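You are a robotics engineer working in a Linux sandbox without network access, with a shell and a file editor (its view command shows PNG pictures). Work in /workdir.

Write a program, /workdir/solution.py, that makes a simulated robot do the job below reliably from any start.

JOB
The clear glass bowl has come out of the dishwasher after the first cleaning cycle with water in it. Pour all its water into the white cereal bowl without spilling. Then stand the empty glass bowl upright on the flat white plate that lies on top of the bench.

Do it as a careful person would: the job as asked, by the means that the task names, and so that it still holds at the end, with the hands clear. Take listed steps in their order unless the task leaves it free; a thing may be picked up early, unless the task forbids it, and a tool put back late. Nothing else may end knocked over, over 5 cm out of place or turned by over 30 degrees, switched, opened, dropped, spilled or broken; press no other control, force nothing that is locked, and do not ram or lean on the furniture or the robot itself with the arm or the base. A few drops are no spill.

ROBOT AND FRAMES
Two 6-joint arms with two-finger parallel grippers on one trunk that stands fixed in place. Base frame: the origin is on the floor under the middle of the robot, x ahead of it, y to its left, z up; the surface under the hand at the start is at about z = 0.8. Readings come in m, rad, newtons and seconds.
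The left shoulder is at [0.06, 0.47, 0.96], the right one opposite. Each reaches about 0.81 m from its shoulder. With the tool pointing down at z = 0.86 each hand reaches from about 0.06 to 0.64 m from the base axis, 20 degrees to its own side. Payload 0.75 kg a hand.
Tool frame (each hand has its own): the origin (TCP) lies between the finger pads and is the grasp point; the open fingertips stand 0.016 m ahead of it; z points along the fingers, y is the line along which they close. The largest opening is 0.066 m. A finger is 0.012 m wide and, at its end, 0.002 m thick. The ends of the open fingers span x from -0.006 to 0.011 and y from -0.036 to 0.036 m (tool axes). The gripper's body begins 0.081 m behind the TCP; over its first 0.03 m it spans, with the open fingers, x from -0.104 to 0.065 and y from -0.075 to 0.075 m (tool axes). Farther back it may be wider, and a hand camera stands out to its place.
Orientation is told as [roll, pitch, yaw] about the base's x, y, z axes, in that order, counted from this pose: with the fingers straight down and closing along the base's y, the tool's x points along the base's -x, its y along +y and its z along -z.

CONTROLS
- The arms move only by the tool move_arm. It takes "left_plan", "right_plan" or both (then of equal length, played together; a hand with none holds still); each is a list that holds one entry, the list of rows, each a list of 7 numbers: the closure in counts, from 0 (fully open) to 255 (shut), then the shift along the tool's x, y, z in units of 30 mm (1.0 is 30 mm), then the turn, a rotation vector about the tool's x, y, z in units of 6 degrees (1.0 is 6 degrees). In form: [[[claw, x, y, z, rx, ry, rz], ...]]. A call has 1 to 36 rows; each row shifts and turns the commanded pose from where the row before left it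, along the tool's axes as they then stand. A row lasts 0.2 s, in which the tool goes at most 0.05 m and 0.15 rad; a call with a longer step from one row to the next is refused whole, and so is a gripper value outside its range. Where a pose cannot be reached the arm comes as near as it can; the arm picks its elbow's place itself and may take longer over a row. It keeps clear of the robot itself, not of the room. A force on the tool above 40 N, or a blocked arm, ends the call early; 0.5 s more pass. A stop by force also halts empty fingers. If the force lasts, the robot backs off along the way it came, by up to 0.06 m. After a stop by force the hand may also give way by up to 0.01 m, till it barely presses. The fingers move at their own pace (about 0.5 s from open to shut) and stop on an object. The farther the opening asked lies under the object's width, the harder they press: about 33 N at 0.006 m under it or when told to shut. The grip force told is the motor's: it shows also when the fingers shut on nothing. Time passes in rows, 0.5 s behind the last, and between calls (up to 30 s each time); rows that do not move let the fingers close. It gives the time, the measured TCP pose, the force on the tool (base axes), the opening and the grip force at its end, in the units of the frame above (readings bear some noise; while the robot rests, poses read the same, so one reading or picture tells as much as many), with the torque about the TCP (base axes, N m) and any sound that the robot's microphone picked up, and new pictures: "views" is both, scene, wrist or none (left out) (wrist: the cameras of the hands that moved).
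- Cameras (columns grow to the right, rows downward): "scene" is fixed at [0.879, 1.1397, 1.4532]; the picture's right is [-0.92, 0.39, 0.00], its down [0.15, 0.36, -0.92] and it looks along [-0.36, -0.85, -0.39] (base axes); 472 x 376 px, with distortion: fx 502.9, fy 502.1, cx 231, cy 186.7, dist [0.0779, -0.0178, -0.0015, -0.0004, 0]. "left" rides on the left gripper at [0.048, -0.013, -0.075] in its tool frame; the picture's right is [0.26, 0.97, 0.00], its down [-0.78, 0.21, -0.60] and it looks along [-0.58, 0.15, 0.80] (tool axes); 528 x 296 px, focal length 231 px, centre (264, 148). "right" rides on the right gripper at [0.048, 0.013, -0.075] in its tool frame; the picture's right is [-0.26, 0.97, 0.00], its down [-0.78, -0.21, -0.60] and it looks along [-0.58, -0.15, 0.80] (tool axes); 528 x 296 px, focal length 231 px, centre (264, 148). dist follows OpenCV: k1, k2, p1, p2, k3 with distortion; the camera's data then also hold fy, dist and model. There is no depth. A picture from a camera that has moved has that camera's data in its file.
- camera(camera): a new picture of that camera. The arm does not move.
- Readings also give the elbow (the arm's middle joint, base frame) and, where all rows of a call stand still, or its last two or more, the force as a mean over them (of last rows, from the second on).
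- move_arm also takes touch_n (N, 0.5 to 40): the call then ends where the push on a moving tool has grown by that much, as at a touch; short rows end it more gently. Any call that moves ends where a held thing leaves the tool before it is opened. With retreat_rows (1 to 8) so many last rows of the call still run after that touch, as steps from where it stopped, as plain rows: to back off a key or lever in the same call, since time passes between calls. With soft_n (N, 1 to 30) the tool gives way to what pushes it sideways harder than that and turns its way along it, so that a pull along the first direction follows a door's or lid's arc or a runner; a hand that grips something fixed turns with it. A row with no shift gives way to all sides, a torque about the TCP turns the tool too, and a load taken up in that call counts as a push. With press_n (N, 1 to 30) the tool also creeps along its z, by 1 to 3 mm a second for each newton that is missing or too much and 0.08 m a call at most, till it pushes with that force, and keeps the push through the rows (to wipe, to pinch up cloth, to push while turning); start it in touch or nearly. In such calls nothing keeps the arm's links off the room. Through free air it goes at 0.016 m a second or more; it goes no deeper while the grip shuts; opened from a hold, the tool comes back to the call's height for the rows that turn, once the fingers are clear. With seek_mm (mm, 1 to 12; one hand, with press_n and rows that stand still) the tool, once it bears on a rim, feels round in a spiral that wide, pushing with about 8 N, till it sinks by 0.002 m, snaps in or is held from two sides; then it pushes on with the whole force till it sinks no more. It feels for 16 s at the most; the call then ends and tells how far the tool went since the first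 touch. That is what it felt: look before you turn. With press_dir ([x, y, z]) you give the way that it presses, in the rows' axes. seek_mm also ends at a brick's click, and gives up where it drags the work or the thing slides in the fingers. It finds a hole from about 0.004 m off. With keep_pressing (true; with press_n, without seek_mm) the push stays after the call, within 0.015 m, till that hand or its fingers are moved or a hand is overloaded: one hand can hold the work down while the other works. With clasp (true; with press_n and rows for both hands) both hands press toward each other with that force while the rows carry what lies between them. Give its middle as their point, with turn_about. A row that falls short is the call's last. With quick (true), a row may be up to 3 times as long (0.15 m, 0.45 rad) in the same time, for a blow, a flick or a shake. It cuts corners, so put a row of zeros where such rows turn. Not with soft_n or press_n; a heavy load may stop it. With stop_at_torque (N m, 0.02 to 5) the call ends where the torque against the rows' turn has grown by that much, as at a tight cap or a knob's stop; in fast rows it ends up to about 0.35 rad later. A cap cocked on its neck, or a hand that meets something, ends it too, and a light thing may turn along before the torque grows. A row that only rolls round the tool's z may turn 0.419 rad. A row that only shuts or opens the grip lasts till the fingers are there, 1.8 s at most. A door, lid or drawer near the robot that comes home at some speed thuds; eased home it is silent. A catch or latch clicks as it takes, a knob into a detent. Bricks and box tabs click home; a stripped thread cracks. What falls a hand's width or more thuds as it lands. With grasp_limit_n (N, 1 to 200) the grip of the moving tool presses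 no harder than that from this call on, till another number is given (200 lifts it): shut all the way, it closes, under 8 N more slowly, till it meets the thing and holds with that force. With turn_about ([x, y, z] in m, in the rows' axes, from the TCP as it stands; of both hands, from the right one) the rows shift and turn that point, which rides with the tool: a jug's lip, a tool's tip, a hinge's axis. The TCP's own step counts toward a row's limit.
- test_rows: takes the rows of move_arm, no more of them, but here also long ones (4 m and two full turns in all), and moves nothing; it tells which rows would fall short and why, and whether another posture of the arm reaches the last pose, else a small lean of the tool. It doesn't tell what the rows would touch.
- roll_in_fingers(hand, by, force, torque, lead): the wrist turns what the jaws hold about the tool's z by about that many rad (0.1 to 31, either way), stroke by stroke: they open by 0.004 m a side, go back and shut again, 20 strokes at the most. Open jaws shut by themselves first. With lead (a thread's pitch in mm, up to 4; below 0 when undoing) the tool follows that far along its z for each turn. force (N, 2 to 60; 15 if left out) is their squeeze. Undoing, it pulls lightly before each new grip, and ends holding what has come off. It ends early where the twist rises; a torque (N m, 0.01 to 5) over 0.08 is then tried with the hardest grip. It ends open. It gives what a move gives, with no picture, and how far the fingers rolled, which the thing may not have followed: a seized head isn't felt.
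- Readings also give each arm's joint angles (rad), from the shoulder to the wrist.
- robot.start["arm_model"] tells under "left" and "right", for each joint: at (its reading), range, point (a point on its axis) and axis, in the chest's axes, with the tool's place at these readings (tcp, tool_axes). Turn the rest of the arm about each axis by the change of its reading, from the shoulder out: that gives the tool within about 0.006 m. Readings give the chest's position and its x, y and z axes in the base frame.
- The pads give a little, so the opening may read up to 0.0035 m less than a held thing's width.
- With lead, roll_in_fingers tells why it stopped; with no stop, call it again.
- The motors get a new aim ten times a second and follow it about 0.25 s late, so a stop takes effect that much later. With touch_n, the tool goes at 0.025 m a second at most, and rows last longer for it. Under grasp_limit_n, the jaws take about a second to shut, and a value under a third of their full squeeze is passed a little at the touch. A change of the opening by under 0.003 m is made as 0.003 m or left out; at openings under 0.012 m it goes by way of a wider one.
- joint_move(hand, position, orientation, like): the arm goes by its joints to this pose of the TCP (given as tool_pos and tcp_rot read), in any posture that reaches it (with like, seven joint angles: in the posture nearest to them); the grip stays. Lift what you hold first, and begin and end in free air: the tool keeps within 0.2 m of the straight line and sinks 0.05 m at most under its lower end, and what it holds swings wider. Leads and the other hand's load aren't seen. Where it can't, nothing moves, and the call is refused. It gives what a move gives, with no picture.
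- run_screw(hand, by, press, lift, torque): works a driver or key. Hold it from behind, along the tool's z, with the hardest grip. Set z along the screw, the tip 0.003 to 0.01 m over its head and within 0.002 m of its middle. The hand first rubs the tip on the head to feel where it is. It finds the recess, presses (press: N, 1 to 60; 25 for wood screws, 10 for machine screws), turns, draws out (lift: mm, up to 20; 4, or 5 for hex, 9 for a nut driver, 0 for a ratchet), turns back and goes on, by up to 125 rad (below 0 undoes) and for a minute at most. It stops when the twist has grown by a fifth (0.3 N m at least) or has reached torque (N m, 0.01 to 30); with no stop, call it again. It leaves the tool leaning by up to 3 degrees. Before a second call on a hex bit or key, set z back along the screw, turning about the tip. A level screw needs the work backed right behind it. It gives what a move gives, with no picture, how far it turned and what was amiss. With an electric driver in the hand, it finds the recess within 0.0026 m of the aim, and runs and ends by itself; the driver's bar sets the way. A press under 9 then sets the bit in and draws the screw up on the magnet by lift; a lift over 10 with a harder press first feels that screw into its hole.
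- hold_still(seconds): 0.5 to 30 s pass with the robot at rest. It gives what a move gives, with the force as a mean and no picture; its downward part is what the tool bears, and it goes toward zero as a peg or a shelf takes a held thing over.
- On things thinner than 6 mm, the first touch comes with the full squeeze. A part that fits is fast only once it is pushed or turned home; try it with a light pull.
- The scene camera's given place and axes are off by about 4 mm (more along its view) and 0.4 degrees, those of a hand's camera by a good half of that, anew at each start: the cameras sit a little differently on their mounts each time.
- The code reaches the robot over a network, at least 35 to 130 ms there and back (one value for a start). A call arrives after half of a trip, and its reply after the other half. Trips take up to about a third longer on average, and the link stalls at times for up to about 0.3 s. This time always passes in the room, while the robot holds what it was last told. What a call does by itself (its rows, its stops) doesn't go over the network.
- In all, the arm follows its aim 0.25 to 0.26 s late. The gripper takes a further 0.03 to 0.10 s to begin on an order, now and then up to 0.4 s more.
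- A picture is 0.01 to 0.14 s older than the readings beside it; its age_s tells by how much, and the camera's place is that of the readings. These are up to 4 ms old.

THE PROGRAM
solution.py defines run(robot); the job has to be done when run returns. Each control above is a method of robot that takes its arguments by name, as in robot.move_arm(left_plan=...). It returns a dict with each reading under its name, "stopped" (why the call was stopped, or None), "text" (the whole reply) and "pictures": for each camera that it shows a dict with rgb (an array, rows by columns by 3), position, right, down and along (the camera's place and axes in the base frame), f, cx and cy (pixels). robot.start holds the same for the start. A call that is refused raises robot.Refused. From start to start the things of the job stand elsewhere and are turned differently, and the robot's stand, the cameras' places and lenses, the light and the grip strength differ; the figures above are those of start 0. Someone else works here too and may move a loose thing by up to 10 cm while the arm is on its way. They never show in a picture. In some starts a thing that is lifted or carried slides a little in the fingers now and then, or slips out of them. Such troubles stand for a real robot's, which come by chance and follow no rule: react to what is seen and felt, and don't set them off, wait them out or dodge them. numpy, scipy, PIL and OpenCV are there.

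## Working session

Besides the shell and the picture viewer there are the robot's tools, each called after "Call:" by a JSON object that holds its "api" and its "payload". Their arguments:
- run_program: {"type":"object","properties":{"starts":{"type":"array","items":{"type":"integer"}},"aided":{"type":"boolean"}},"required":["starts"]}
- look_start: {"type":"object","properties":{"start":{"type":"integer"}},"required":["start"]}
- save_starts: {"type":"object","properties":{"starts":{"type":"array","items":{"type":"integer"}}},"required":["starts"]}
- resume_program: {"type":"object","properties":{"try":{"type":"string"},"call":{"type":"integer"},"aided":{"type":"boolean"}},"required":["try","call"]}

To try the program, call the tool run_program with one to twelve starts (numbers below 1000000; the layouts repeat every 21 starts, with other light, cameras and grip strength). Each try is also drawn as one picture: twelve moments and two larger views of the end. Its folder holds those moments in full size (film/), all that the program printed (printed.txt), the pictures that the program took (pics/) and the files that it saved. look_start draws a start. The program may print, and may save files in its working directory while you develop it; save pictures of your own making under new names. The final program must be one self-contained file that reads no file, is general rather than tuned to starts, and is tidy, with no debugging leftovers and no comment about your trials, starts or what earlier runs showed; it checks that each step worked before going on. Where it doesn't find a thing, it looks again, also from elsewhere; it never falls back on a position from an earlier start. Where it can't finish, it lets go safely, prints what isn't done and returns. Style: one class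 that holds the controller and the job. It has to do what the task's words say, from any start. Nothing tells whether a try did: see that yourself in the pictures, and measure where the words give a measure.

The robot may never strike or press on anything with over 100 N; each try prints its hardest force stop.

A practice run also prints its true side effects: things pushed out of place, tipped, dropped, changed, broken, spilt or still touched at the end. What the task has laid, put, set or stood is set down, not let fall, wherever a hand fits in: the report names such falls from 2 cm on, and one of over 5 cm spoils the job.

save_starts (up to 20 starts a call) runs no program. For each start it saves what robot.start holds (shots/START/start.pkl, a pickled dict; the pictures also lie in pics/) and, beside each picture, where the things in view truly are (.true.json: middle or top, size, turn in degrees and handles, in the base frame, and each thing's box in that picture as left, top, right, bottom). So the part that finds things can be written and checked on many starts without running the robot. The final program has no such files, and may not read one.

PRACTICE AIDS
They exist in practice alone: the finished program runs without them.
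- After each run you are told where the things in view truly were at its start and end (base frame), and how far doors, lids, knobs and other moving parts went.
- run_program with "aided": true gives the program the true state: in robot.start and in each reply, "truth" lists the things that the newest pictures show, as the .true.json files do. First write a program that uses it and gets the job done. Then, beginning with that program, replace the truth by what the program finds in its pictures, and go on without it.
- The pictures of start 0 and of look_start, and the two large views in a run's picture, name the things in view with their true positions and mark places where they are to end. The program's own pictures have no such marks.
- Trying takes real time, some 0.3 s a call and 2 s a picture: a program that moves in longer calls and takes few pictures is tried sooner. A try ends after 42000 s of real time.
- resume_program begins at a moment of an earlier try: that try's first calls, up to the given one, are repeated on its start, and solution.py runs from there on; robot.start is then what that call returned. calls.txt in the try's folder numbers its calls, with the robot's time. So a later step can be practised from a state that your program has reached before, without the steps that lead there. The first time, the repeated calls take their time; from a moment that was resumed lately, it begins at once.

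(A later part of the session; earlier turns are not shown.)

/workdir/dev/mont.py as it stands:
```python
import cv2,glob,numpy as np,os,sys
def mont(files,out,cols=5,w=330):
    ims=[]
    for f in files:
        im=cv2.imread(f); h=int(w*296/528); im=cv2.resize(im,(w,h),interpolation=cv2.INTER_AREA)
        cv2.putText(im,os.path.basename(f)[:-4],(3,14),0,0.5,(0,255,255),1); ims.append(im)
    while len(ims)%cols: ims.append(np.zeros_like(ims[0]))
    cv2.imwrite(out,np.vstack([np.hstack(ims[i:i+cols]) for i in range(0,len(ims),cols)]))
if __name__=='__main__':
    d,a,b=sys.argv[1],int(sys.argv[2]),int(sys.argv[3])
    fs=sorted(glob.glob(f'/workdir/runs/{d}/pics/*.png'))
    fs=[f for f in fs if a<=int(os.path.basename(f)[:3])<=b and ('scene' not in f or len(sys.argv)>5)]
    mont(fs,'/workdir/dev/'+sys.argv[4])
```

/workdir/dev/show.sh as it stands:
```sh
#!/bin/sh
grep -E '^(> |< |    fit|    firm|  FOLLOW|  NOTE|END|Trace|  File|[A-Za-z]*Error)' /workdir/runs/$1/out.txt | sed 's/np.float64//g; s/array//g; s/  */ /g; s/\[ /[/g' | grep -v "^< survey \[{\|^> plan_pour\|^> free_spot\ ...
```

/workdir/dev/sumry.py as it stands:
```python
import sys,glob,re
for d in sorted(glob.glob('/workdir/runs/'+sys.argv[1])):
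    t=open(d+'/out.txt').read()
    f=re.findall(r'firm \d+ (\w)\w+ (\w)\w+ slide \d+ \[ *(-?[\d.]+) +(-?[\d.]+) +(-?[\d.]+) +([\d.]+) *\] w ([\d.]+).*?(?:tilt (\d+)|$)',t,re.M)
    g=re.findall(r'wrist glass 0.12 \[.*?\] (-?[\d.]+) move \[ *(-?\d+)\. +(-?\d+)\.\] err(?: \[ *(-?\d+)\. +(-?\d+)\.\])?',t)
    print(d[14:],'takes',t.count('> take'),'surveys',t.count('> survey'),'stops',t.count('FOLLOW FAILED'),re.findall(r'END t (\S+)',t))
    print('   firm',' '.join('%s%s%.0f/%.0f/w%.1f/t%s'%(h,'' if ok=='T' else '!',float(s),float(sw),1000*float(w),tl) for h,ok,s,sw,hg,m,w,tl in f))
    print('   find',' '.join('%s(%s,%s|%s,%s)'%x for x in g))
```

Call:
{"api": "run_program", "payload": {"starts": [1065,58,2111,2112,2113,2114,2115,2116,2117,2118,2119,2120], "aided": true}}

```text
start 1065: the program ran to its end; ended at 90 s after 43 calls; force stops 0; side effects: none; picture: runs/039_start1065/film.png
truly, at the start (base frame, m): glass bowl middle [0.387, 0.106, 0.84], turned -35.0 degrees; used cereal bowl middle [0.368, 0.337, 0.834], turned -8.0 degrees; side plate middle [0.42, -0.248, 0.81], turned -155.0 degrees
truly, at the end (base frame, m): glass bowl middle [0.415, -0.238, 0.846], turned -172.0 degrees; used cereal bowl middle [0.368, 0.337, 0.834], turned -8.0 degrees; side plate middle [0.42, -0.248, 0.81], turned -155.0 degrees; used mug middle [0.35, -0.568, 0.847], turned -90.0 degrees
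truly, parts that move: left bench drawer slides from 0 (shut) to 420 (open) mm: 0 at the start, 0 to 0 on the way, 0 at the end; right bench drawer slides from 0 (shut) to 420 (open) mm: 0 at the start, 0 to 0 on the way, 0 at the end

start 58: the program ran to its end; ended at 107 s after 55 calls; force stops 0; side effects: none; picture: runs/039_start58/film.png
truly, at the start (base frame, m): glass bowl middle [0.479, 0.038, 0.84], turned -177.0 degrees; used cereal bowl middle [0.482, 0.239, 0.834], turned 60.0 degrees; side plate middle [0.505, -0.2, 0.81], turned 114.0 degrees
truly, at the end (base frame, m): glass bowl middle [0.496, -0.203, 0.846], turned 74.0 degrees; used cereal bowl middle [0.482, 0.239, 0.834], turned 60.0 degrees; side plate middle [0.505, -0.2, 0.81], turned 114.0 degrees; used mug middle [0.4, -0.518, 0.847], turned -90.0 degrees
truly, parts that move: left bench drawer slides from 0 (shut) to 420 (open) mm: 0 at the start, 0 to 0 on the way, 0 at the end; right bench drawer slides from 0 (shut) to 420 (open) mm: 0 at the start, 0 to 0 on the way, 0 at the end; kitchen scale tare button slides from 0 (shut) to 2 (open) mm: -0 at the start, -0 to -0 on the way, -0 at the end

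start 2111: the program ran to its end; ended at 115 s after 57 calls; force stops 3, the hardest at 40 N; side effects: none; picture: runs/039_start2111/film.png
truly, at the start (base frame, m): glass bowl middle [0.579, 0.0, 0.84], turned -90.0 degrees; used cereal bowl middle [0.489, 0.191, 0.834], turned 2.0 degrees; side plate middle [0.527, -0.243, 0.81], turned 88.0 degrees; used mug middle [0.4, -0.468, 0.847], turned -90.0 degrees
truly, at the end (base frame, m): glass bowl middle [0.529, -0.247, 0.846], turned -176.0 degrees; used cereal bowl middle [0.489, 0.191, 0.834], turned 2.0 degrees; side plate middle [0.527, -0.243, 0.81], turned 88.0 degrees; used mug middle [0.4, -0.468, 0.847], turned -90.0 degrees
truly, parts that move: kitchen scale tare button slides from 0 (shut) to 2 (open) mm: -0 at the start, -0 to -0 on the way, -0 at the end; right bench drawer slides from 0 (shut) to 420 (open) mm: 0 at the start, 0 to 0 on the way, 0 at the end; left bench drawer slides from 0 (shut) to 420 (open) mm: 0 at the start, 0 to 0 on the way, 0 at the end

start 2112: the program ran to its end; ended at 148 s after 64 calls; force stops 0; side effects: none; picture: runs/039_start2112/film.png
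truly, at the start (base frame, m): glass bowl middle [0.342, -0.05, 0.84], turned -90.0 degrees; used cereal bowl middle [0.401, 0.143, 0.834], turned -73.0 degrees; side plate middle [0.478, -0.288, 0.81], turned 80.0 degrees; used mug middle [0.35, -0.518, 0.847], turned -90.0 degrees
truly, at the end (base frame, m): glass bowl middle [0.472, -0.296, 0.846], turned 131.0 degrees; used cereal bowl middle [0.401, 0.143, 0.834], turned -73.0 degrees; side plate middle [0.478, -0.288, 0.81], turned 80.0 degrees; used mug middle [0.35, -0.518, 0.847], turned -90.0 degrees
truly, parts that move: right bench drawer slides from 0 (shut) to 420 (open) mm: 0 at the start, 0 to 0 on the way, 0 at the end; kitchen scale tare button slides from 0 (shut) to 2 (open) mm: -0 at the start, -0 to -0 on the way, -0 at the end

start 2113: the program ran to its end; ended at 91 s after 42 calls; force stops 0; side effects: none; picture: runs/039_start2113/film.png
truly, at the start (base frame, m): glass bowl middle [0.486, 0.07, 0.84], turned 157.0 degrees; used cereal bowl middle [0.466, 0.298, 0.834], turned 174.0 degrees; side plate middle [0.429, -0.297, 0.81], turned -143.0 degrees
truly, at the end (base frame, m): glass bowl middle [0.442, -0.283, 0.846], turned 28.0 degrees; used cereal bowl middle [0.466, 0.298, 0.834], turned 174.0 degrees; side plate middle [0.429, -0.297, 0.81], turned -143.0 degrees; used mug middle [0.4, -0.518, 0.847], turned -90.0 degrees
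truly, parts that move: left bench drawer slides from 0 (shut) to 420 (open) mm: 0 at the start, 0 to 0 on the way, 0 at the end; right bench drawer slides from 0 (shut) to 420 (open) mm: 0 at the start, 0 to 0 on the way, 0 at the end

start 2114: the program ran to its end; ended at 94 s after 43 calls; force stops 0; side effects: none; picture: runs/039_start2114/film.png
truly, at the start (base frame, m): glass bowl middle [0.53, 0.134, 0.84], turned -90.0 degrees; used cereal bowl middle [0.443, 0.384, 0.834], turned -5.0 degrees; side plate middle [0.533, -0.148, 0.81], turned -9.0 degrees; used mug middle [0.45, -0.518, 0.847], turned -90.0 degrees
truly, at the end (base frame, m): glass bowl middle [0.529, -0.154, 0.846], turned 169.0 degrees; used cereal bowl middle [0.443, 0.384, 0.834], turned -5.0 degrees; side plate middle [0.533, -0.148, 0.81], turned -9.0 degrees; used mug middle [0.45, -0.518, 0.847], turned -90.0 degrees
truly, parts that move: left bench drawer slides from 0 (shut) to 420 (open) mm: 0 at the start, 0 to 0 on the way, 0 at the end; right bench drawer slides from 0 (shut) to 420 (open) mm: 0 at the start, 0 to 0 on the way, 0 at the end

start 2115: the program ran to its end; ended at 89 s after 43 calls; force stops 0; side effects: none; picture: runs/039_start2115/film.png
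truly, at the start (base frame, m): glass bowl middle [0.387, 0.106, 0.84], turned -35.0 degrees; used cereal bowl middle [0.368, 0.337, 0.834], turned -8.0 degrees; side plate middle [0.42, -0.248, 0.81], turned -155.0 degrees
truly, at the end (base frame, m): glass bowl middle [0.415, -0.237, 0.846], turned -169.0 degrees; used cereal bowl middle [0.368, 0.337, 0.834], turned -8.0 degrees; side plate middle [0.42, -0.248, 0.81], turned -155.0 degrees; used mug middle [0.35, -0.568, 0.847], turned -90.0 degrees
truly, parts that move: right bench drawer slides from 0 (shut) to 420 (open) mm: 0 at the start, 0 to 0 on the way, 0 at the end; kitchen scale tare button slides from 0 (shut) to 2 (open) mm: -0 at the start, -0 to -0 on the way, -0 at the end

start 2116: the program ran to its end; ended at 88 s after 43 calls; force stops 0; side effects: none; picture: runs/039_start2116/film.png
truly, at the start (base frame, m): glass bowl middle [0.479, 0.038, 0.84], turned -177.0 degrees; used cereal bowl middle [0.482, 0.239, 0.834], turned 60.0 degrees; side plate middle [0.505, -0.2, 0.81], turned 114.0 degrees
truly, at the end (base frame, m): glass bowl middle [0.499, -0.196, 0.846], turned 90.0 degrees; used cereal bowl middle [0.482, 0.239, 0.834], turned 60.0 degrees; side plate middle [0.505, -0.2, 0.81], turned 114.0 degrees; used mug middle [0.4, -0.518, 0.847], turned -90.0 degrees
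truly, parts that move: right bench drawer slides from 0 (shut) to 420 (open) mm: 0 at the start, 0 to 0 on the way, 0 at the end; kitchen scale tare button slides from 0 (shut) to 2 (open) mm: -0 at the start, -0 to -0 on the way, -0 at the end

start 2117: the program ran to its end; ended at 92 s after 43 calls; force stops 0; side effects: none; picture: runs/039_start2117/film.png
truly, at the start (base frame, m): glass bowl middle [0.414, 0.006, 0.84], turned 170.0 degrees; used cereal bowl middle [0.347, 0.22, 0.834], turned -53.0 degrees; side plate middle [0.434, -0.305, 0.81], turned 96.0 degrees; used mug middle [0.35, -0.518, 0.847], turned -90.0 degrees
truly, at the end (base frame, m): glass bowl middle [0.426, -0.314, 0.846], turned 69.0 degrees; used cereal bowl middle [0.347, 0.22, 0.834], turned -53.0 degrees; side plate middle [0.434, -0.305, 0.81], turned 96.0 degrees; used mug middle [0.35, -0.518, 0.847], turned -90.0 degrees
truly, parts that move: right bench drawer slides from 0 (shut) to 420 (open) mm: 0 at the start, 0 to 0 on the way, 0 at the end

start 2118: the program ran to its end; ended at 100 s after 46 calls; force stops 0; side effects: none; picture: runs/039_start2118/film.png
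truly, at the start (base frame, m): glass bowl middle [0.412, -0.026, 0.84], turned 149.0 degrees; used cereal bowl middle [0.391, 0.194, 0.834], turned -70.0 degrees; side plate middle [0.447, -0.346, 0.81], turned -118.0 degrees
truly, at the end (base frame, m): glass bowl middle [0.447, -0.339, 0.846], turned 17.0 degrees; used cereal bowl middle [0.391, 0.194, 0.834], turned -70.0 degrees; side plate middle [0.447, -0.346, 0.81], turned -118.0 degrees; used mug middle [0.4, -0.568, 0.847], turned -90.0 degrees
truly, parts that move: left bench drawer slides from 0 (shut) to 420 (open) mm: 0 at the start, 0 to 0 on the way, 0 at the end; right bench drawer slides from 0 (shut) to 420 (open) mm: 0 at the start, 0 to 0 on the way, 0 at the end

start 2119: the program ran to its end; ended at 92 s after 42 calls; force stops 0; side effects: none; picture: runs/039_start2119/film.png
truly, at the start (base frame, m): glass bowl middle [0.323, -0.024, 0.84], turned -146.0 degrees; used cereal bowl middle [0.425, 0.214, 0.834], turned 41.0 degrees; side plate middle [0.367, -0.339, 0.81], turned 93.0 degrees; used mug middle [0.35, -0.518, 0.847], turned -90.0 degrees
truly, at the end (base frame, m): glass bowl middle [0.377, -0.346, 0.846], turned 73.0 degrees; used cereal bowl middle [0.425, 0.214, 0.834], turned 41.0 degrees; side plate middle [0.367, -0.339, 0.81], turned 93.0 degrees; used mug middle [0.35, -0.518, 0.847], turned -90.0 degrees
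truly, parts that move: right bench drawer slides from 0 (shut) to 420 (open) mm: 0 at the start, 0 to 0 on the way, 0 at the end; kitchen scale tare button slides from 0 (shut) to 2 (open) mm: -0 at the start, -0 to -0 on the way, -0 at the end

start 2120: the program ran to its end; ended at 140 s after 57 calls; force stops 2, the hardest at 40 N; side effects: none; picture: runs/039_start2120/film.png
truly, at the start (base frame, m): glass bowl middle [0.43, -0.177, 0.84], turned -90.0 degrees; used cereal bowl middle [0.316, 0.045, 0.834], turned -105.0 degrees; side plate middle [0.462, -0.384, 0.81], turned -4.0 degrees; used mug middle [0.35, -0.568, 0.847], turned -90.0 degrees; measuring cup middle [0.574, 0.457, 0.828], turned -125.0 degrees
truly, at the end (base frame, m): glass bowl middle [0.462, -0.39, 0.846], turned 108.0 degrees; used cereal bowl middle [0.316, 0.045, 0.834], turned -105.0 degrees; side plate middle [0.462, -0.384, 0.81], turned -4.0 degrees; used mug middle [0.35, -0.568, 0.847], turned -90.0 degrees
truly, parts that move: right bench drawer slides from 0 (shut) to 420 (open) mm: 0 at the start, 0 to 0 on the way, 0 at the end; kitchen scale tare button slides from 0 (shut) to 2 (open) mm: -0 at the start, -0 to -0 on the way, -0 at the end
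```

```bash
cd /workdir; cp dev/main.py solution.py; python3 dev/sumry.py '039_*'; echo; sh dev/show.sh 039_start2120 170 200 | grep -v "scene cereal\|plan_pour\|NOTE" | sed -n 4,60p
```

```text
039_start1065 takes 2 surveys 1 stops 0 ['90.4']
   firm l-7/-5/w5.7/t1 l-7/-5/w5.7/t2 l-8/-5/w5.7/t32 l-6/-5/w5.5/t3 r9/0/w5.5/t3 r5/-0/w5.5/t2
   find 0.53(6,13|-6,17) 0.49(2,14|12,20) 0.51(-11,-26|1,-6) 0.4(-5,2|-1,-1)
039_start2111 takes 3 surveys 1 stops 3 ['114.8']
   firm l16/3/w4.4/t3 l!26/0/w4.1/t7 l-1/0/w5.6/t2 l-1/0/w5.6/t1 l7/0/w4.8/t29 l8/1/w4.4/t2 r1/1/w5.2/t2 r4/0/w4.8/t1
   find 0.54(11,-2|-8,8) 0.56(6,1|-4,12) 0.57(-4,11|-5,17) 0.49(5,-18|0,-1) 0.45(1,6|3,2)
039_start2112 takes 3 surveys 2 stops 0 ['147.5']
   firm l4/0/w5.3/t2 l6/-1/w5.3/t1 l2/-0/w5.3/t30 l6/-2/w5.2/t3 r4/3/w5.8/t5 r3/2/w5.8/t3
   find 0.55(16,-4|-1,6) 0.6(-5,8|-4,12) 0.62(-1,-21|-5,-9) 0.32(97,-1|-9,-1) 0.36(102,-6|-3,-7) 0.56(6,-10|-3,-11) 0.52(-14,1|-10,4)
039_start2113 takes 2 surveys 1 stops 0 ['91.2']
   firm l6/0/w4.8/t4 l13/0/w4.5/t4 l13/0/w4.5/t27 l13/3/w4.2/t3 r6/2/w3.6/t3 r11/3/w3.6/t5
   find 0.47(14,9|-12,14) 0.52(-1,5|-1,15) 0.51(-3,-14|-4,1) 0.39(-3,11|-15,1)
039_start2114 takes 2 surveys 1 stops 0 ['93.9']
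   firm l6/-1/w5.0/t2 l8/-2/w5.0/t2 l4/-1/w5.0/t30 l9/-2/w4.8/t2 r6/0/w3.8/t5 r6/0/w3.8/t2
   find 0.46(30,-5|-10,21) 0.53(-17,10|-15,22) 0.59(18,-27|3,-5) 0.44(-12,-11|-6,2)
039_start2115 takes 2 surveys 1 stops 0 ['89.0']
   firm l-5/-1/w6.3/t0 l-8/-2/w6.3/t1 l-4/-0/w6.3/t32 l-4/-0/w6.0/t3 r13/-0/w5.3/t2 r11/-2/w5.3/t2
   find 0.51(9,11|-8,10) 0.51(-8,11|5,16) 0.52(-7,-26|-1,-10) 0.39(-12,5|-9,3)
039_start2116 takes 2 surveys 1 stops 0 ['88.2']
   firm l13/-6/w3.8/t7 l12/-1/w3.8/t9 l12/-2/w3.6/t24 l11/-4/w3.6/t10 r-1/-0/w5.3/t1 r-1/0/w5.3/t5
   find 0.41(29,12|-20,9) 0.45(-14,-11|-23,9) 0.51(26,-14|3,-5) 0.45(-16,0|-18,-2)
039_start2117 takes 2 surveys 1 stops 0 ['92.3']
   firm l4/0/w4.6/t2 l5/0/w4.6/t2 l4/-0/w4.6/t31 l11/-0/w3.4/t3 r6/4/w3.4/t3 r12/0/w3.4/t5
   find 0.55(0,15|6,4) 0.54(-9,11|-1,5) 0.58(5,-16|4,-12) 0.48(-9,-13|-4,-16)
039_start2118 takes 3 surveys 1 stops 0 ['99.9']
   firm l9/-4/w3.8/t3 l4/-5/w3.8/t3 l11/-8/w3.6/t29 l19/-2/w3.6/t4 r-1/4/w3.8/t4 r-0/5/w3.8/t3
   find 0.5(-15,8|-7,9) 0.56(2,12|-4,18) 0.58(2,7|1,19) 0.51(6,-21|6,-2) 0.39(-3,-4|-11,-5)
039_start2119 takes 2 surveys 1 stops 0 ['91.6']
   firm l10/-1/w3.8/t5 l10/-3/w3.8/t5 l10/-4/w3.8/t28 l11/-3/w3.8/t4 r5/4/w4.3/t3 r4/0/w4.3/t4
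   find 0.48(-18,4|-21,-7) 0.56(-10,3|-16,-1) 0.64(26,-6|11,-7) 0.43(28,-3|16,-1)
039_start2120 takes 3 surveys 1 stops 2 ['139.6']
   firm r8/-0/w6.2/t5 l4/-1/w5.0/t3 l4/-5/w4.4/t5 l4/-1/w4.4/t28 l4/-6/w3.8/t8 r8/-1/w5.8/t3 r8/-0/w6.0/t3
   find 0.45(-8,-15|7,-18) 0.56(34,8|6,9) 0.63(2,-6|6,12) 0.37(-3,-28|3,-16) 0.39(-8,-14|-9,-4)
039_start58 takes 3 surveys 1 stops 0 ['107.1']
   firm l16/-1/w3.8/t8 l!27/-2/w4.2/t12 l11/-0/w4.2/t10 l11/-0/w4.2/t10 l10/-6/w3.8/t23 l15/-7/w3.4/t12 r-1/3/w5.3/t4 r1/4/w5.3/t3
   find 0.47(27,18|-22,10) 0.39(4,3|-18,21) 0.49(-3,-11|-15,15) 0.49(12,-15|-3,1) 0.45(1,7|4,7)

> measure left cereal t 12.9
 fit 8 wrist cereal 0.12 [0.324 0.054] 0.98 move [14. 9.] err [8. 9.]
< measure ('plate', ([0.475, -0.385]), ([13., -1.])) ('cereal', ([0.321, 0.054]), ([5., 9.])) ('glass', ([0.445, -0.18 ]), ([15., -3.]))
< free_spot [0.35 -0.13]
< free_spot [0.35 -0.13]
> take right 0.865 t 17.2
 fit 11 wrist glass 0.12 [0.437 -0.195] 0.45 move [-8. -15.] err [7. -18.]
 fit 12 wrist glass 0.016 [0.423 -0.188] 0.47 move [-14. 7.] err [-7. -11.]
 fit 12 wrist glass 0.1 [0.426 -0.189] 0.47 move [-11. 6.] err [-4. -12.]
 fit 13 wrist glass 0.016 [0.426 -0.188] 0.36 move [3. 0.] err [-4. -11.]
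 fit 13 wrist glass 0.1 [0.426 -0.188] 0.36 move [3. -0.] err [-4. -11.]
 firm 16 right True slide 8 [7.56 -0.02 6.46 0.56] w 0.0062 19.7 droop [-7. -4. -20.] ctr [0.434, -0.193, 0.863] tilt 5 tool [16. -67. 19.]
< take True
> carry right [0.35 -0.13] 0.865 t 35.6
> set_down right t 37.4
< free_spot [0.35 -0.13]
> take left -0.138 t 42.9
 fit 23 wrist glass 0.12 [0.384 -0.122] 0.56 move [34. 8.] err [6. 9.]
 fit 24 wrist glass 0.016 [0.379 -0.121] 0.42 move [-4. 1.] err [1. 10.]
 fit 24 wrist glass 0.1 [0.38 -0.122] 0.42 move [-4. 0.] err [2. 9.]
 fit 25 wrist glass 0.016 [0.377 -0.12 ] 0.39 move [-2. 1.] err [-1. 11.]
 fit 25 wrist glass 0.1 [0.377 -0.121] 0.39 move [-2. 1.] err [-1. 10.]
 firm 29 left True slide 4 [3.8 -0.68 -0.01 0.78] w 0.005 19.6 droop [-1. 10. -44.] ctr [0.375, -0.125, 0.852] tilt 3 tool [-7. 63. 16.]
< take True
> pour left [-0.138 0.385 1.047] t 64.8
> carry left [0.202 -0.098] -0.138 t 64.8
 FOLLOW FAILED 30 left stopped in row 4 (left hand): the force on the tool passed its limit at 40 N (the readings are from after the stop); the commanded pose is now the 
 FOLLOW FAILED 31 left stopped in row 3 (left hand): the force on the tool passed its limit at 40 N (the readings are from after the stop); the commanded pose is now the 
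 firm 32 left True slide 4 [3.96 -4.77 0.01 0.77] w 0.0044 19.8 droop [3. 1. -3.] ctr [0.2, -0.109, 0.935] tilt 5 tool [-8. 59. 18.]
 firm 33 left True slide 4 [3.6 -0.92 0. 0.8 ] w 0.0044 20.0 droop [-1. 3. -1.] ctr [0.202, 0.043, 0.986] tilt 28 tool [-7. 59. 20.]
< pour True
 firm 36 left True slide 4 [3.8 -6.5 0. 0.71] w 0.0038 20.1 droop [2. 1. -1.] ctr [0.2, -0.108, 0.935] tilt 8 tool [-7. 58. 21.]
> carry left [0.35 -0.13] -0.597 t 91.6
> set_down left t 94.4
 fit 41 wrist glass 0.12 [0.352 -0.136] 0.63 move [2. -6.] err [6. 12.]
< has_water False
> measure right plate t 101.6
 fit 43 wrist plate 0.12 [0.457 -0.383] 0.92 move [-18. 2.] err [-5. 1.]
 fit 44 scene plate 0.04 [0.464 -0.372] 0.67 move [8. 11.] err [2. 12.]
< measure ('plate', ([0.461, -0.38 ]), ([-1., 4.])) ('cereal', ([0.321, 0.054]), ([5., 9.])) ('glass', ([0.352, -0.136]), ([6., 12.]))
> take right 0.852 t 110.0
 fit 45 wrist glass 0.12 [0.349 -0.164] 0.37 move [-3. -28.] err [3. -16.]
 fit 46 wrist glass 0.016 [0.342 -0.158] 0.52 move [-6. 6.] err [-4. -10.]
 fit 46 wrist glass 0.1 [0.344 -0.16 ] 0.43 move [-5. 4.] err [-2. -12.]
 fit 47 wrist glass 0.016 [0.348 -0.156] 0.39 move [5. 2.] err [2. -8.]
 fit 47 wrist glass 0.1 [0.346 -0.159] 0.39 move [4. -2.] err [0. -11.]
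 firm 50 right True slide 8 [7.89 -0.75 0. 0.69] w 0.0058 19.9 droop [-6. -4. -20.] ctr [0.353, -0.156, 0.866] tilt 3 tool [12. -68. 14.]
< take True
> carry right [0.461 -0.38 ] -0.826 t 124.2
 fit 51 scene plate 0.11 [0.462 -0.368] 0.81 move [-3. 4.] err [-0. 16.]
 firm 51 right True slide 8 [8.28 -0. 0. 0.76] w 0.006 19.9 droop [-3. 0. -6.] ctr [0.452, -0.391, 0.884] tilt 3 tool [19. -62. 28.]
> set_down right t 129.4
 fit 55 wrist glass 0.12 [0.453 -0.394] 0.39 move [-8. -14.] err [-9. -4.]
 fit 56 scene plate 0.11 [0.462 -0.368] 0.78 move [-3. 4.] err [-0. 16.]
END t 139.6 calls 58
```

```bash
cd /workdir; sh dev/show.sh 039_start2112 150 200 | grep -v "scene cereal\|plan_pour\|NOTE" | sed -n 4,60p
```

```text
> measure left cereal t 11.9
 fit 8 wrist cereal 0.12 [0.402 0.138] 0.98 move [-3. 3.] err [1. -5.]
< measure ('plate', ([0.48 , -0.295]), ([2., -7.])) ('cereal', ([0.397, 0.136]), ([-4., -7.])) ('glass', ([0.325, -0.04 ]), ([-17., 10.]))
< free_spot [0.35 -0.1 ]
> take left 0.267 t 15.6
 fit 10 wrist glass 0.12 [0.341 -0.044] 0.55 move [16. -4.] err [-1. 6.]
 fit 11 wrist glass 0.016 [0.345 -0.047] 0.37 move [4. -2.] err [3. 3.]
 fit 11 wrist glass 0.1 [0.345 -0.047] 0.37 move [5. -2.] err [3. 3.]
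 fit 12 wrist glass 0.016 [0.342 -0.041] 0.32 move [-3. 5.] err [0. 9.]
 fit 12 wrist glass 0.1 [0.34 -0.043] 0.32 move [-5. 3.] err [-2. 7.]
 firm 16 left True slide 4 [3.72 0.01 0.01 0.81] w 0.0053 22.0 droop [-3. 7. -33.] ctr [0.34, -0.037, 0.852] tilt 2 tool [2. 59. 16.]
< take True
> pour left [0.267 0.79 0.785] t 26.5
> carry left [0.301 -0.032] 0.267 t 26.5
 firm 17 left True slide 6 [5.52 -1.45 0.01 0.8 ] w 0.0053 22.1 droop [0. 4. -27.] ctr [0.299, -0.03, 0.87] tilt 1 tool [2. 59. 15.]
 firm 18 left True slide 2 [2.42 -0.4 0.01 0.78] w 0.0053 22.1 droop [-1. 1. -10.] ctr [0.29, 0.09, 0.97] tilt 30 tool [4. 61. 19.]
< pour True
 firm 21 left True slide 6 [5.54 -1.8 0. 0.79] w 0.0052 21.7 droop [2. -0. 4.] ctr [0.3, -0.034, 0.902] tilt 3 tool [1. 59. 15.]
> carry left [0.35 -0.1 ] -0.314 t 49.2
> set_down left t 51.8
 fit 26 wrist glass 0.12 [0.345 -0.092] 0.6 move [-5. 8.] err [-4. 12.]
< has_water False
> measure right plate t 59.0
 fit 28 wrist plate 0.12 [0.481 -0.286] 0.93 move [1. 9.] err [3. 2.]
 fit 29 scene plate 0.04 [0.466 -0.321] 0.94 move [-15. -36.] err [-12. -33.]
< measure ('plate', ([0.476, -0.292]), ([-2., -4.])) ('cereal', ([0.397, 0.136]), ([-4., -7.])) ('glass', ([0.345, -0.092]), ([-4., 12.]))
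> take right 0.924 t 66.6
 fit 30 wrist glass 0.12 [0.344 -0.113] 0.62 move [-1. -21.] err [-5. -9.]
 fit 31 wrist glass 0.016 [0.343 -0.11 ] 0.44 move [-1. 3.] err [-13. -6.]
 fit 31 wrist glass 0.1 [0.344 -0.11 ] 0.44 move [-0. 3.] err [-12. -6.]
 fit 32 wrist glass 0.016 [0.351 -0.109] 0.0 move [7. 1.] err [-98. -0.]
 fit 32 wrist glass 0.1 [0.44 -0.111] 0.25 move [97. -1.] err [-9. -2.]
< take False
> take right 0.904 t 75.0
 fit 33 wrist glass 0.12 [0.44 -0.11] 0.32 move [97. -1.] err [-9. -1.]
 fit 34 wrist glass 0.12 [0.446 -0.116] 0.36 move [102. -6.] err [-3. -7.]
> survey glass t 78.3
< survey ('plate', ([0.476, -0.292]), ([-2., -4.])) ('cereal', ([0.397, 0.136]), ([-4., -7.])) ('glass', ([0.44, -0.11]), ([-9., -1.]))
 fit 51 wrist glass 0.12 [0.446 -0.12 ] 0.56 move [6. -10.] err [-3. -11.]
 fit 52 wrist glass 0.016 [0.442 -0.116] 0.55 move [-4. 4.] err [-7. -7.]
 fit 52 wrist glass 0.1 [0.442 -0.116] 0.54 move [-4. 4.] err [-7. -7.]
 fit 53 wrist glass 0.016 [0.442 -0.116] 0.45 move [-1. -1.] err [-7. -7.]
 fit 53 wrist glass 0.1 [0.442 -0.116] 0.45 move [-1. -1.] err [-7. -7.]
 firm 57 right True slide 4 [3.81 2.6 0.01 0.76] w 0.0058 22.2 droop [-8. -4. -22.] ctr [0.444, -0.12, 0.856] tilt 5 tool [13. -63. 16.]
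< take True
> carry right [0.476 -0.292] -0.774 t 131.9
 fit 58 scene plate 0.11 [0.466 -0.32 ] 0.83 move [0. 1.] err [-12. -32.]
 firm 58 right True slide 3 [3.41 1.6 0.02 0.78] w 0.0058 21.4 droop [-6. 0. -3.] ctr [0.465, -0.3, 0.891] tilt 3 tool [14. -62. 19.]
> set_down right t 137.1
 fit 62 wrist glass 0.12 [0.462 -0.292] 0.52 move [-14. 1.] err [-10. 4.]
 fit 63 scene plate 0.11 [0.466 -0.321] 0.8 move [-0. 1.] err [-12. -33.]
END t 147.5 calls 65
```

Call:
{"api": "run_program", "payload": {"starts": [3150,3151,3152,3153,3154,3155,3156,3157,3158,3159,3160,3161], "aided": false}}

```text
start 3150: the program ran to its end; ended at 108 s after 56 calls; force stops 0; side effects: spilled 34 ml or g; something was spilt; picture: runs/040_start3150/film.png
truly, at the start (base frame, m): glass bowl middle [0.366, 0.075, 0.84], turned 41.0 degrees; used cereal bowl middle [0.498, 0.305, 0.834], turned -93.0 degrees; side plate middle [0.507, -0.241, 0.81], turned -47.0 degrees
truly, at the end (base frame, m): glass bowl middle [0.501, -0.24, 0.846], turned -115.0 degrees; used cereal bowl middle [0.498, 0.305, 0.834], turned -93.0 degrees; side plate middle [0.507, -0.241, 0.81], turned -47.0 degrees; used mug middle [0.4, -0.468, 0.847], turned -90.0 degrees
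truly, parts that move: right bench drawer slides from 0 (shut) to 420 (open) mm: 0 at the start, 0 to 0 on the way, 0 at the end; kitchen scale tare button slides from 0 (shut) to 2 (open) mm: -0 at the start, -0 to -0 on the way, -0 at the end

start 3151: the program ran to its end; ended at 233 s after 142 calls; force stops 0; side effects: spilled 98 ml or g; glass bowl is still touched; something was spilt; picture: runs/040_start3151/film.png
truly, at the start (base frame, m): glass bowl middle [0.372, -0.08, 0.84], turned 175.0 degrees; used cereal bowl middle [0.351, 0.141, 0.834], turned 162.0 degrees; side plate middle [0.394, -0.338, 0.81], turned 50.0 degrees; used mug middle [0.4, -0.568, 0.847], turned -90.0 degrees
truly, at the end (base frame, m): glass bowl middle [0.241, -0.015, 0.837], turned -88.0 degrees; used cereal bowl middle [0.354, 0.16, 0.834], turned 147.0 degrees; side plate middle [0.394, -0.338, 0.81], turned 50.0 degrees; used mug middle [0.4, -0.568, 0.847], turned -90.0 degrees
truly, parts that move: left bench drawer slides from 0 (shut) to 420 (open) mm: 0 at the start, 0 to 0 on the way, 0 at the end; right bench drawer slides from 0 (shut) to 420 (open) mm: 0 at the start, 0 to 0 on the way, 0 at the end; kitchen scale tare button slides from 0 (shut) to 2 (open) mm: -0 at the start, -0 to -0 on the way, -0 at the end
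Not done: pour the water into the cereal bowl; stand the glass bowl on the plate. Reason: the glass bowl could not be emptied.

start 3152: the program ran to its end; ended at 90 s after 43 calls; force stops 0; side effects: none; picture: runs/040_start3152/film.png
truly, at the start (base frame, m): glass bowl middle [0.368, 0.112, 0.84], turned 35.0 degrees; used cereal bowl middle [0.335, 0.342, 0.834], turned -108.0 degrees; side plate middle [0.434, -0.139, 0.81], turned -108.0 degrees
truly, at the end (base frame, m): glass bowl middle [0.426, -0.126, 0.846], turned -83.0 degrees; used cereal bowl middle [0.335, 0.342, 0.834], turned -108.0 degrees; side plate middle [0.434, -0.139, 0.81], turned -108.0 degrees; used mug middle [0.35, -0.518, 0.847], turned -90.0 degrees
truly, parts that move: kitchen scale tare button slides from 0 (shut) to 2 (open) mm: -0 at the start, -0 to -0 on the way, -0 at the end

start 3153: the program ran to its end; ended at 139 s after 62 calls; force stops 0; side effects: none; picture: runs/040_start3153/film.png
truly, at the start (base frame, m): glass bowl middle [0.48, 0.085, 0.84], turned -90.0 degrees; used cereal bowl middle [0.444, 0.328, 0.834], turned 97.0 degrees; side plate middle [0.493, -0.17, 0.81], turned 109.0 degrees
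truly, at the end (base frame, m): glass bowl middle [0.496, -0.173, 0.846], turned -158.0 degrees; used cereal bowl middle [0.444, 0.328, 0.834], turned 97.0 degrees; side plate middle [0.493, -0.17, 0.81], turned 109.0 degrees; used mug middle [0.4, -0.518, 0.847], turned -90.0 degrees
truly, parts that move: left bench drawer slides from 0 (shut) to 420 (open) mm: 0 at the start, 0 to 0 on the way, 0 at the end; right bench drawer slides from 0 (shut) to 420 (open) mm: 0 at the start, 0 to 0 on the way, 0 at the end; kitchen scale tare button slides from 0 (shut) to 2 (open) mm: -0 at the start, -0 to -0 on the way, -0 at the end

start 3154: the program ran to its end; ended at 97 s after 42 calls; force stops 0; side effects: none; picture: runs/040_start3154/film.png
truly, at the start (base frame, m): glass bowl middle [0.305, -0.104, 0.84], turned -164.0 degrees; used cereal bowl middle [0.399, 0.121, 0.834], turned -96.0 degrees; side plate middle [0.365, -0.358, 0.81], turned -57.0 degrees; measuring cup middle [0.574, 0.457, 0.828], turned -125.0 degrees; used mug middle [0.35, -0.568, 0.847], turned -90.0 degrees
truly, at the end (base frame, m): glass bowl middle [0.375, -0.356, 0.846], turned 74.0 degrees; used cereal bowl middle [0.399, 0.121, 0.834], turned -96.0 degrees; side plate middle [0.365, -0.358, 0.81], turned -57.0 degrees; used mug middle [0.35, -0.568, 0.847], turned -90.0 degrees
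truly, parts that move: right bench drawer slides from 0 (shut) to 420 (open) mm: 0 at the start, 0 to 0 on the way, 0 at the end; kitchen scale tare button slides from 0 (shut) to 2 (open) mm: -0 at the start, -0 to -0 on the way, -0 at the end

start 3155: the program ran to its end; ended at 105 s after 47 calls; force stops 0; side effects: none; picture: runs/040_start3155/film.png
truly, at the start (base frame, m): glass bowl middle [0.467, -0.023, 0.84], turned 180.0 degrees; used cereal bowl middle [0.373, 0.294, 0.834], turned -143.0 degrees; side plate middle [0.427, -0.266, 0.81], turned 19.0 degrees
truly, at the end (base frame, m): glass bowl middle [0.43, -0.271, 0.846], turned 85.0 degrees; used cereal bowl middle [0.373, 0.294, 0.834], turned -143.0 degrees; side plate middle [0.427, -0.266, 0.81], turned 19.0 degrees; used mug middle [0.35, -0.518, 0.847], turned -90.0 degrees
truly, parts that move: kitchen scale tare button slides from 0 (shut) to 2 (open) mm: -0 at the start, -0 to -0 on the way, -0 at the end; right bench drawer slides from 0 (shut) to 420 (open) mm: 0 at the start, 0 to 0 on the way, 0 at the end

start 3156: the program ran to its end; ended at 102 s after 47 calls; force stops 0; side effects: none; picture: runs/040_start3156/film.png
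truly, at the start (base frame, m): glass bowl middle [0.43, -0.017, 0.84], turned 76.0 degrees; used cereal bowl middle [0.463, 0.199, 0.834], turned 28.0 degrees; side plate middle [0.482, -0.268, 0.81], turned -158.0 degrees
truly, at the end (base frame, m): glass bowl middle [0.487, -0.271, 0.846], turned -47.0 degrees; used cereal bowl middle [0.463, 0.199, 0.834], turned 28.0 degrees; side plate middle [0.482, -0.268, 0.81], turned -158.0 degrees; used mug middle [0.45, -0.518, 0.847], turned -90.0 degrees
truly, parts that move: left bench drawer slides from 0 (shut) to 420 (open) mm: 0 at the start, 0 to 0 on the way, 0 at the end; right bench drawer slides from 0 (shut) to 420 (open) mm: 0 at the start, 0 to 0 on the way, 0 at the end

start 3157: the program ran to its end; ended at 89 s after 42 calls; force stops 0; side effects: none; picture: runs/040_start3157/film.png
truly, at the start (base frame, m): glass bowl middle [0.566, 0.076, 0.84], turned 95.0 degrees; used cereal bowl middle [0.444, 0.294, 0.834], turned -100.0 degrees; side plate middle [0.473, -0.204, 0.81], turned -81.0 degrees
truly, at the end (base frame, m): glass bowl middle [0.475, -0.2, 0.846], turned 21.0 degrees; used cereal bowl middle [0.444, 0.294, 0.834], turned -100.0 degrees; side plate middle [0.473, -0.204, 0.81], turned -81.0 degrees; used mug middle [0.45, -0.518, 0.847], turned -90.0 degrees
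truly, parts that move: left bench drawer slides from 0 (shut) to 420 (open) mm: 0 at the start, 0 to 0 on the way, 0 at the end; right bench drawer slides from 0 (shut) to 420 (open) mm: 0 at the start, 0 to 0 on the way, 0 at the end

start 3158: the program ran to its end; ended at 92 s after 43 calls; force stops 0; side effects: none; picture: runs/040_start3158/film.png
truly, at the start (base frame, m): glass bowl middle [0.446, 0.052, 0.84], turned 141.0 degrees; used cereal bowl middle [0.432, 0.318, 0.834], turned 126.0 degrees; side plate middle [0.451, -0.278, 0.81], turned -156.0 degrees
truly, at the end (base frame, m): glass bowl middle [0.453, -0.275, 0.846], turned 15.0 degrees; used cereal bowl middle [0.432, 0.318, 0.834], turned 126.0 degrees; side plate middle [0.451, -0.278, 0.81], turned -156.0 degrees; used mug middle [0.4, -0.518, 0.847], turned -90.0 degrees
truly, parts that move: left bench drawer slides from 0 (shut) to 420 (open) mm: 0 at the start, 0 to 0 on the way, 0 at the end; right bench drawer slides from 0 (shut) to 420 (open) mm: 0 at the start, 0 to 0 on the way, 0 at the end; kitchen scale tare button slides from 0 (shut) to 2 (open) mm: -0 at the start, -0 to -0 on the way, -0 at the end

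start 3159: the program ran to its end; ended at 92 s after 43 calls; force stops 0; side effects: none; picture: runs/040_start3159/film.png
truly, at the start (base frame, m): glass bowl middle [0.43, 0.031, 0.84], turned -90.0 degrees; used cereal bowl middle [0.459, 0.235, 0.834], turned -137.0 degrees; side plate middle [0.405, -0.268, 0.81], turned -180.0 degrees
truly, at the end (base frame, m): glass bowl middle [0.405, -0.261, 0.846], turned 172.0 degrees; used cereal bowl middle [0.459, 0.235, 0.834], turned -137.0 degrees; side plate middle [0.405, -0.268, 0.81], turned -180.0 degrees; used mug middle [0.35, -0.468, 0.847], turned -90.0 degrees
truly, parts that move: kitchen scale tare button slides from 0 (shut) to 2 (open) mm: -0 at the start, -0 to -0 on the way, -0 at the end; right bench drawer slides from 0 (shut) to 420 (open) mm: 0 at the start, 0 to 0 on the way, 0 at the end

start 3160: the program ran to its end; ended at 99 s after 43 calls; force stops 0; side effects: none; picture: runs/040_start3160/film.png
truly, at the start (base frame, m): glass bowl middle [0.333, -0.092, 0.84], turned -90.0 degrees; used cereal bowl middle [0.37, 0.148, 0.834], turned -124.0 degrees; side plate middle [0.457, -0.321, 0.81], turned 165.0 degrees
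truly, at the end (base frame, m): glass bowl middle [0.447, -0.332, 0.846], turned 162.0 degrees; used cereal bowl middle [0.37, 0.148, 0.834], turned -124.0 degrees; side plate middle [0.457, -0.321, 0.81], turned 165.0 degrees; used mug middle [0.35, -0.568, 0.847], turned -90.0 degrees
truly, parts that move: right bench drawer slides from 0 (shut) to 420 (open) mm: 0 at the start, 0 to 0 on the way, 0 at the end; kitchen scale tare button slides from 0 (shut) to 2 (open) mm: -0 at the start, -0 to -0 on the way, -0 at the end

start 3161: the program ran to its end; ended at 95 s after 44 calls; force stops 2, the hardest at 40 N; side effects: none; picture: runs/040_start3161/film.png
truly, at the start (base frame, m): glass bowl middle [0.579, 0.0, 0.84], turned -90.0 degrees; used cereal bowl middle [0.489, 0.191, 0.834], turned 2.0 degrees; side plate middle [0.527, -0.243, 0.81], turned 88.0 degrees
truly, at the end (base frame, m): glass bowl middle [0.531, -0.235, 0.846], turned -142.0 degrees; used cereal bowl middle [0.489, 0.191, 0.834], turned 2.0 degrees; side plate middle [0.527, -0.243, 0.81], turned 88.0 degrees; used mug middle [0.4, -0.468, 0.847], turned -90.0 degrees
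truly, parts that move: right bench drawer slides from 0 (shut) to 420 (open) mm: 0 at the start, 0 to 0 on the way, 0 at the end; kitchen scale tare button slides from 0 (shut) to 2 (open) mm: -0 at the start, -0 to -0 on the way, -0 at the end
```

```bash
cd /workdir; cmp solution.py dev/main.py && echo same; cp dev/main.py dev/main_040.py; python3 dev/mont.py 040_start3150 9 52 m1.png all; python3 dev/mont.py 040_start3151 9 62 m2.png all; cut -d' ' -f1,2 runs/040_start3150/calls.txt | tr '\n' ';'; echo; cut -d' ' -f1,2 runs/040_start3151/calls.txt | tr '\n' ';'
```

```text
same
1 1.6;2 2.9;3 5.0;4 6.4;5 8.6;6 10.6;7 10.7;8 13.9;9 14.0;10 17.2;11 18.9;12 19.7;13 21.8;14 22.6;15 23.9;16 25.5;17 27.1;18 29.7;19 32.0;20 33.2;21 35.4;22 35.4;23 37.0;24 38.7;25 39.6;26 41.6;27 42.4;28 43.6;29 45.2;30 46.8;31 49.5;32 57.4;33 59.4;34 64.8;35 66.8;36 69.0;37 70.2;38 72.4;39 73.7;40 77.1;41 79.1;42 79.2;43 84.7;44 86.4;45 87.2;46 89.3;47 90.1;48 91.5;49 93.0;50 97.9;51 100.8;52 102.0;53 104.1;54 105.5;55 105.7;56 108.3;
1 3.0;2 4.8;3 6.8;4 8.2;5 10.4;6 12.4;7 12.5;8 15.7;9 15.8;10 18.8;11 20.4;12 21.3;13 23.4;14 24.1;15 25.9;16 27.5;17 29.1;18 34.4;19 39.7;20 42.1;21 43.3;22 45.5;23 45.5;24 47.1;25 48.6;26 50.0;27 51.5;28 53.8;29 54.6;30 54.8;31 56.5;32 58.0;33 60.1;34 61.1;35 61.3;36 63.0;37 64.5;38 66.5;39 67.4;40 67.6;41 69.2;42 71.2;43 72.7;44 78.7;45 81.7;46 84.0;47 85.8;48 89.0;49 90.4;50 92.2;51 94.1;52 97.1;53 99.3;54 101.1;55 104.3;56 105.8;57 107.6;58 107.7;59 112.6;60 114.5;61 115.3;62 117.2;63 118.4;64 120.6;65 120.7;66 123.0;67 124.7;68 125.8;69 127.2;70 128.4;71 130.6;72 130.7;73 132.4;74 134.1;75 134.9;76 136.8;77 138.0;78 140.2;79 140.2;80 141.8;81 143.4;82 144.3;83 146.0;84 147.2;85 149.4;86 149.4;87 151.8;88 153.5;89 154.3;90 156.0;91 157.2;92 159.4;93 159.4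;94 161.4;95 163.0;96 164.1;97 165.9;98 167.1;99 169.3;100 169.4;101 171.3;102 172.9;103 173.8;104 175.5;105 176.6;106 178.8;107 178.9;108 181.0;109 182.7;110 183.6;111 185.2;112 186.4;113 188.6;114 188.7;115 190.8;116 192.5;117 193.6;118 195.2;119 196.4;120 198.6;121 198.7;122 201.2;123 202.9;124 203.8;125 205.4;126 206.6;127 208.8;128 208.8;129 210.4;130 212.2;131 213.1;132 214.5;133 215.7;134 217.9;135 217.9;136 220.9;137 222.6;138 223.7;139 225.3;140 226.5;141 228.7;142 233.3;
```

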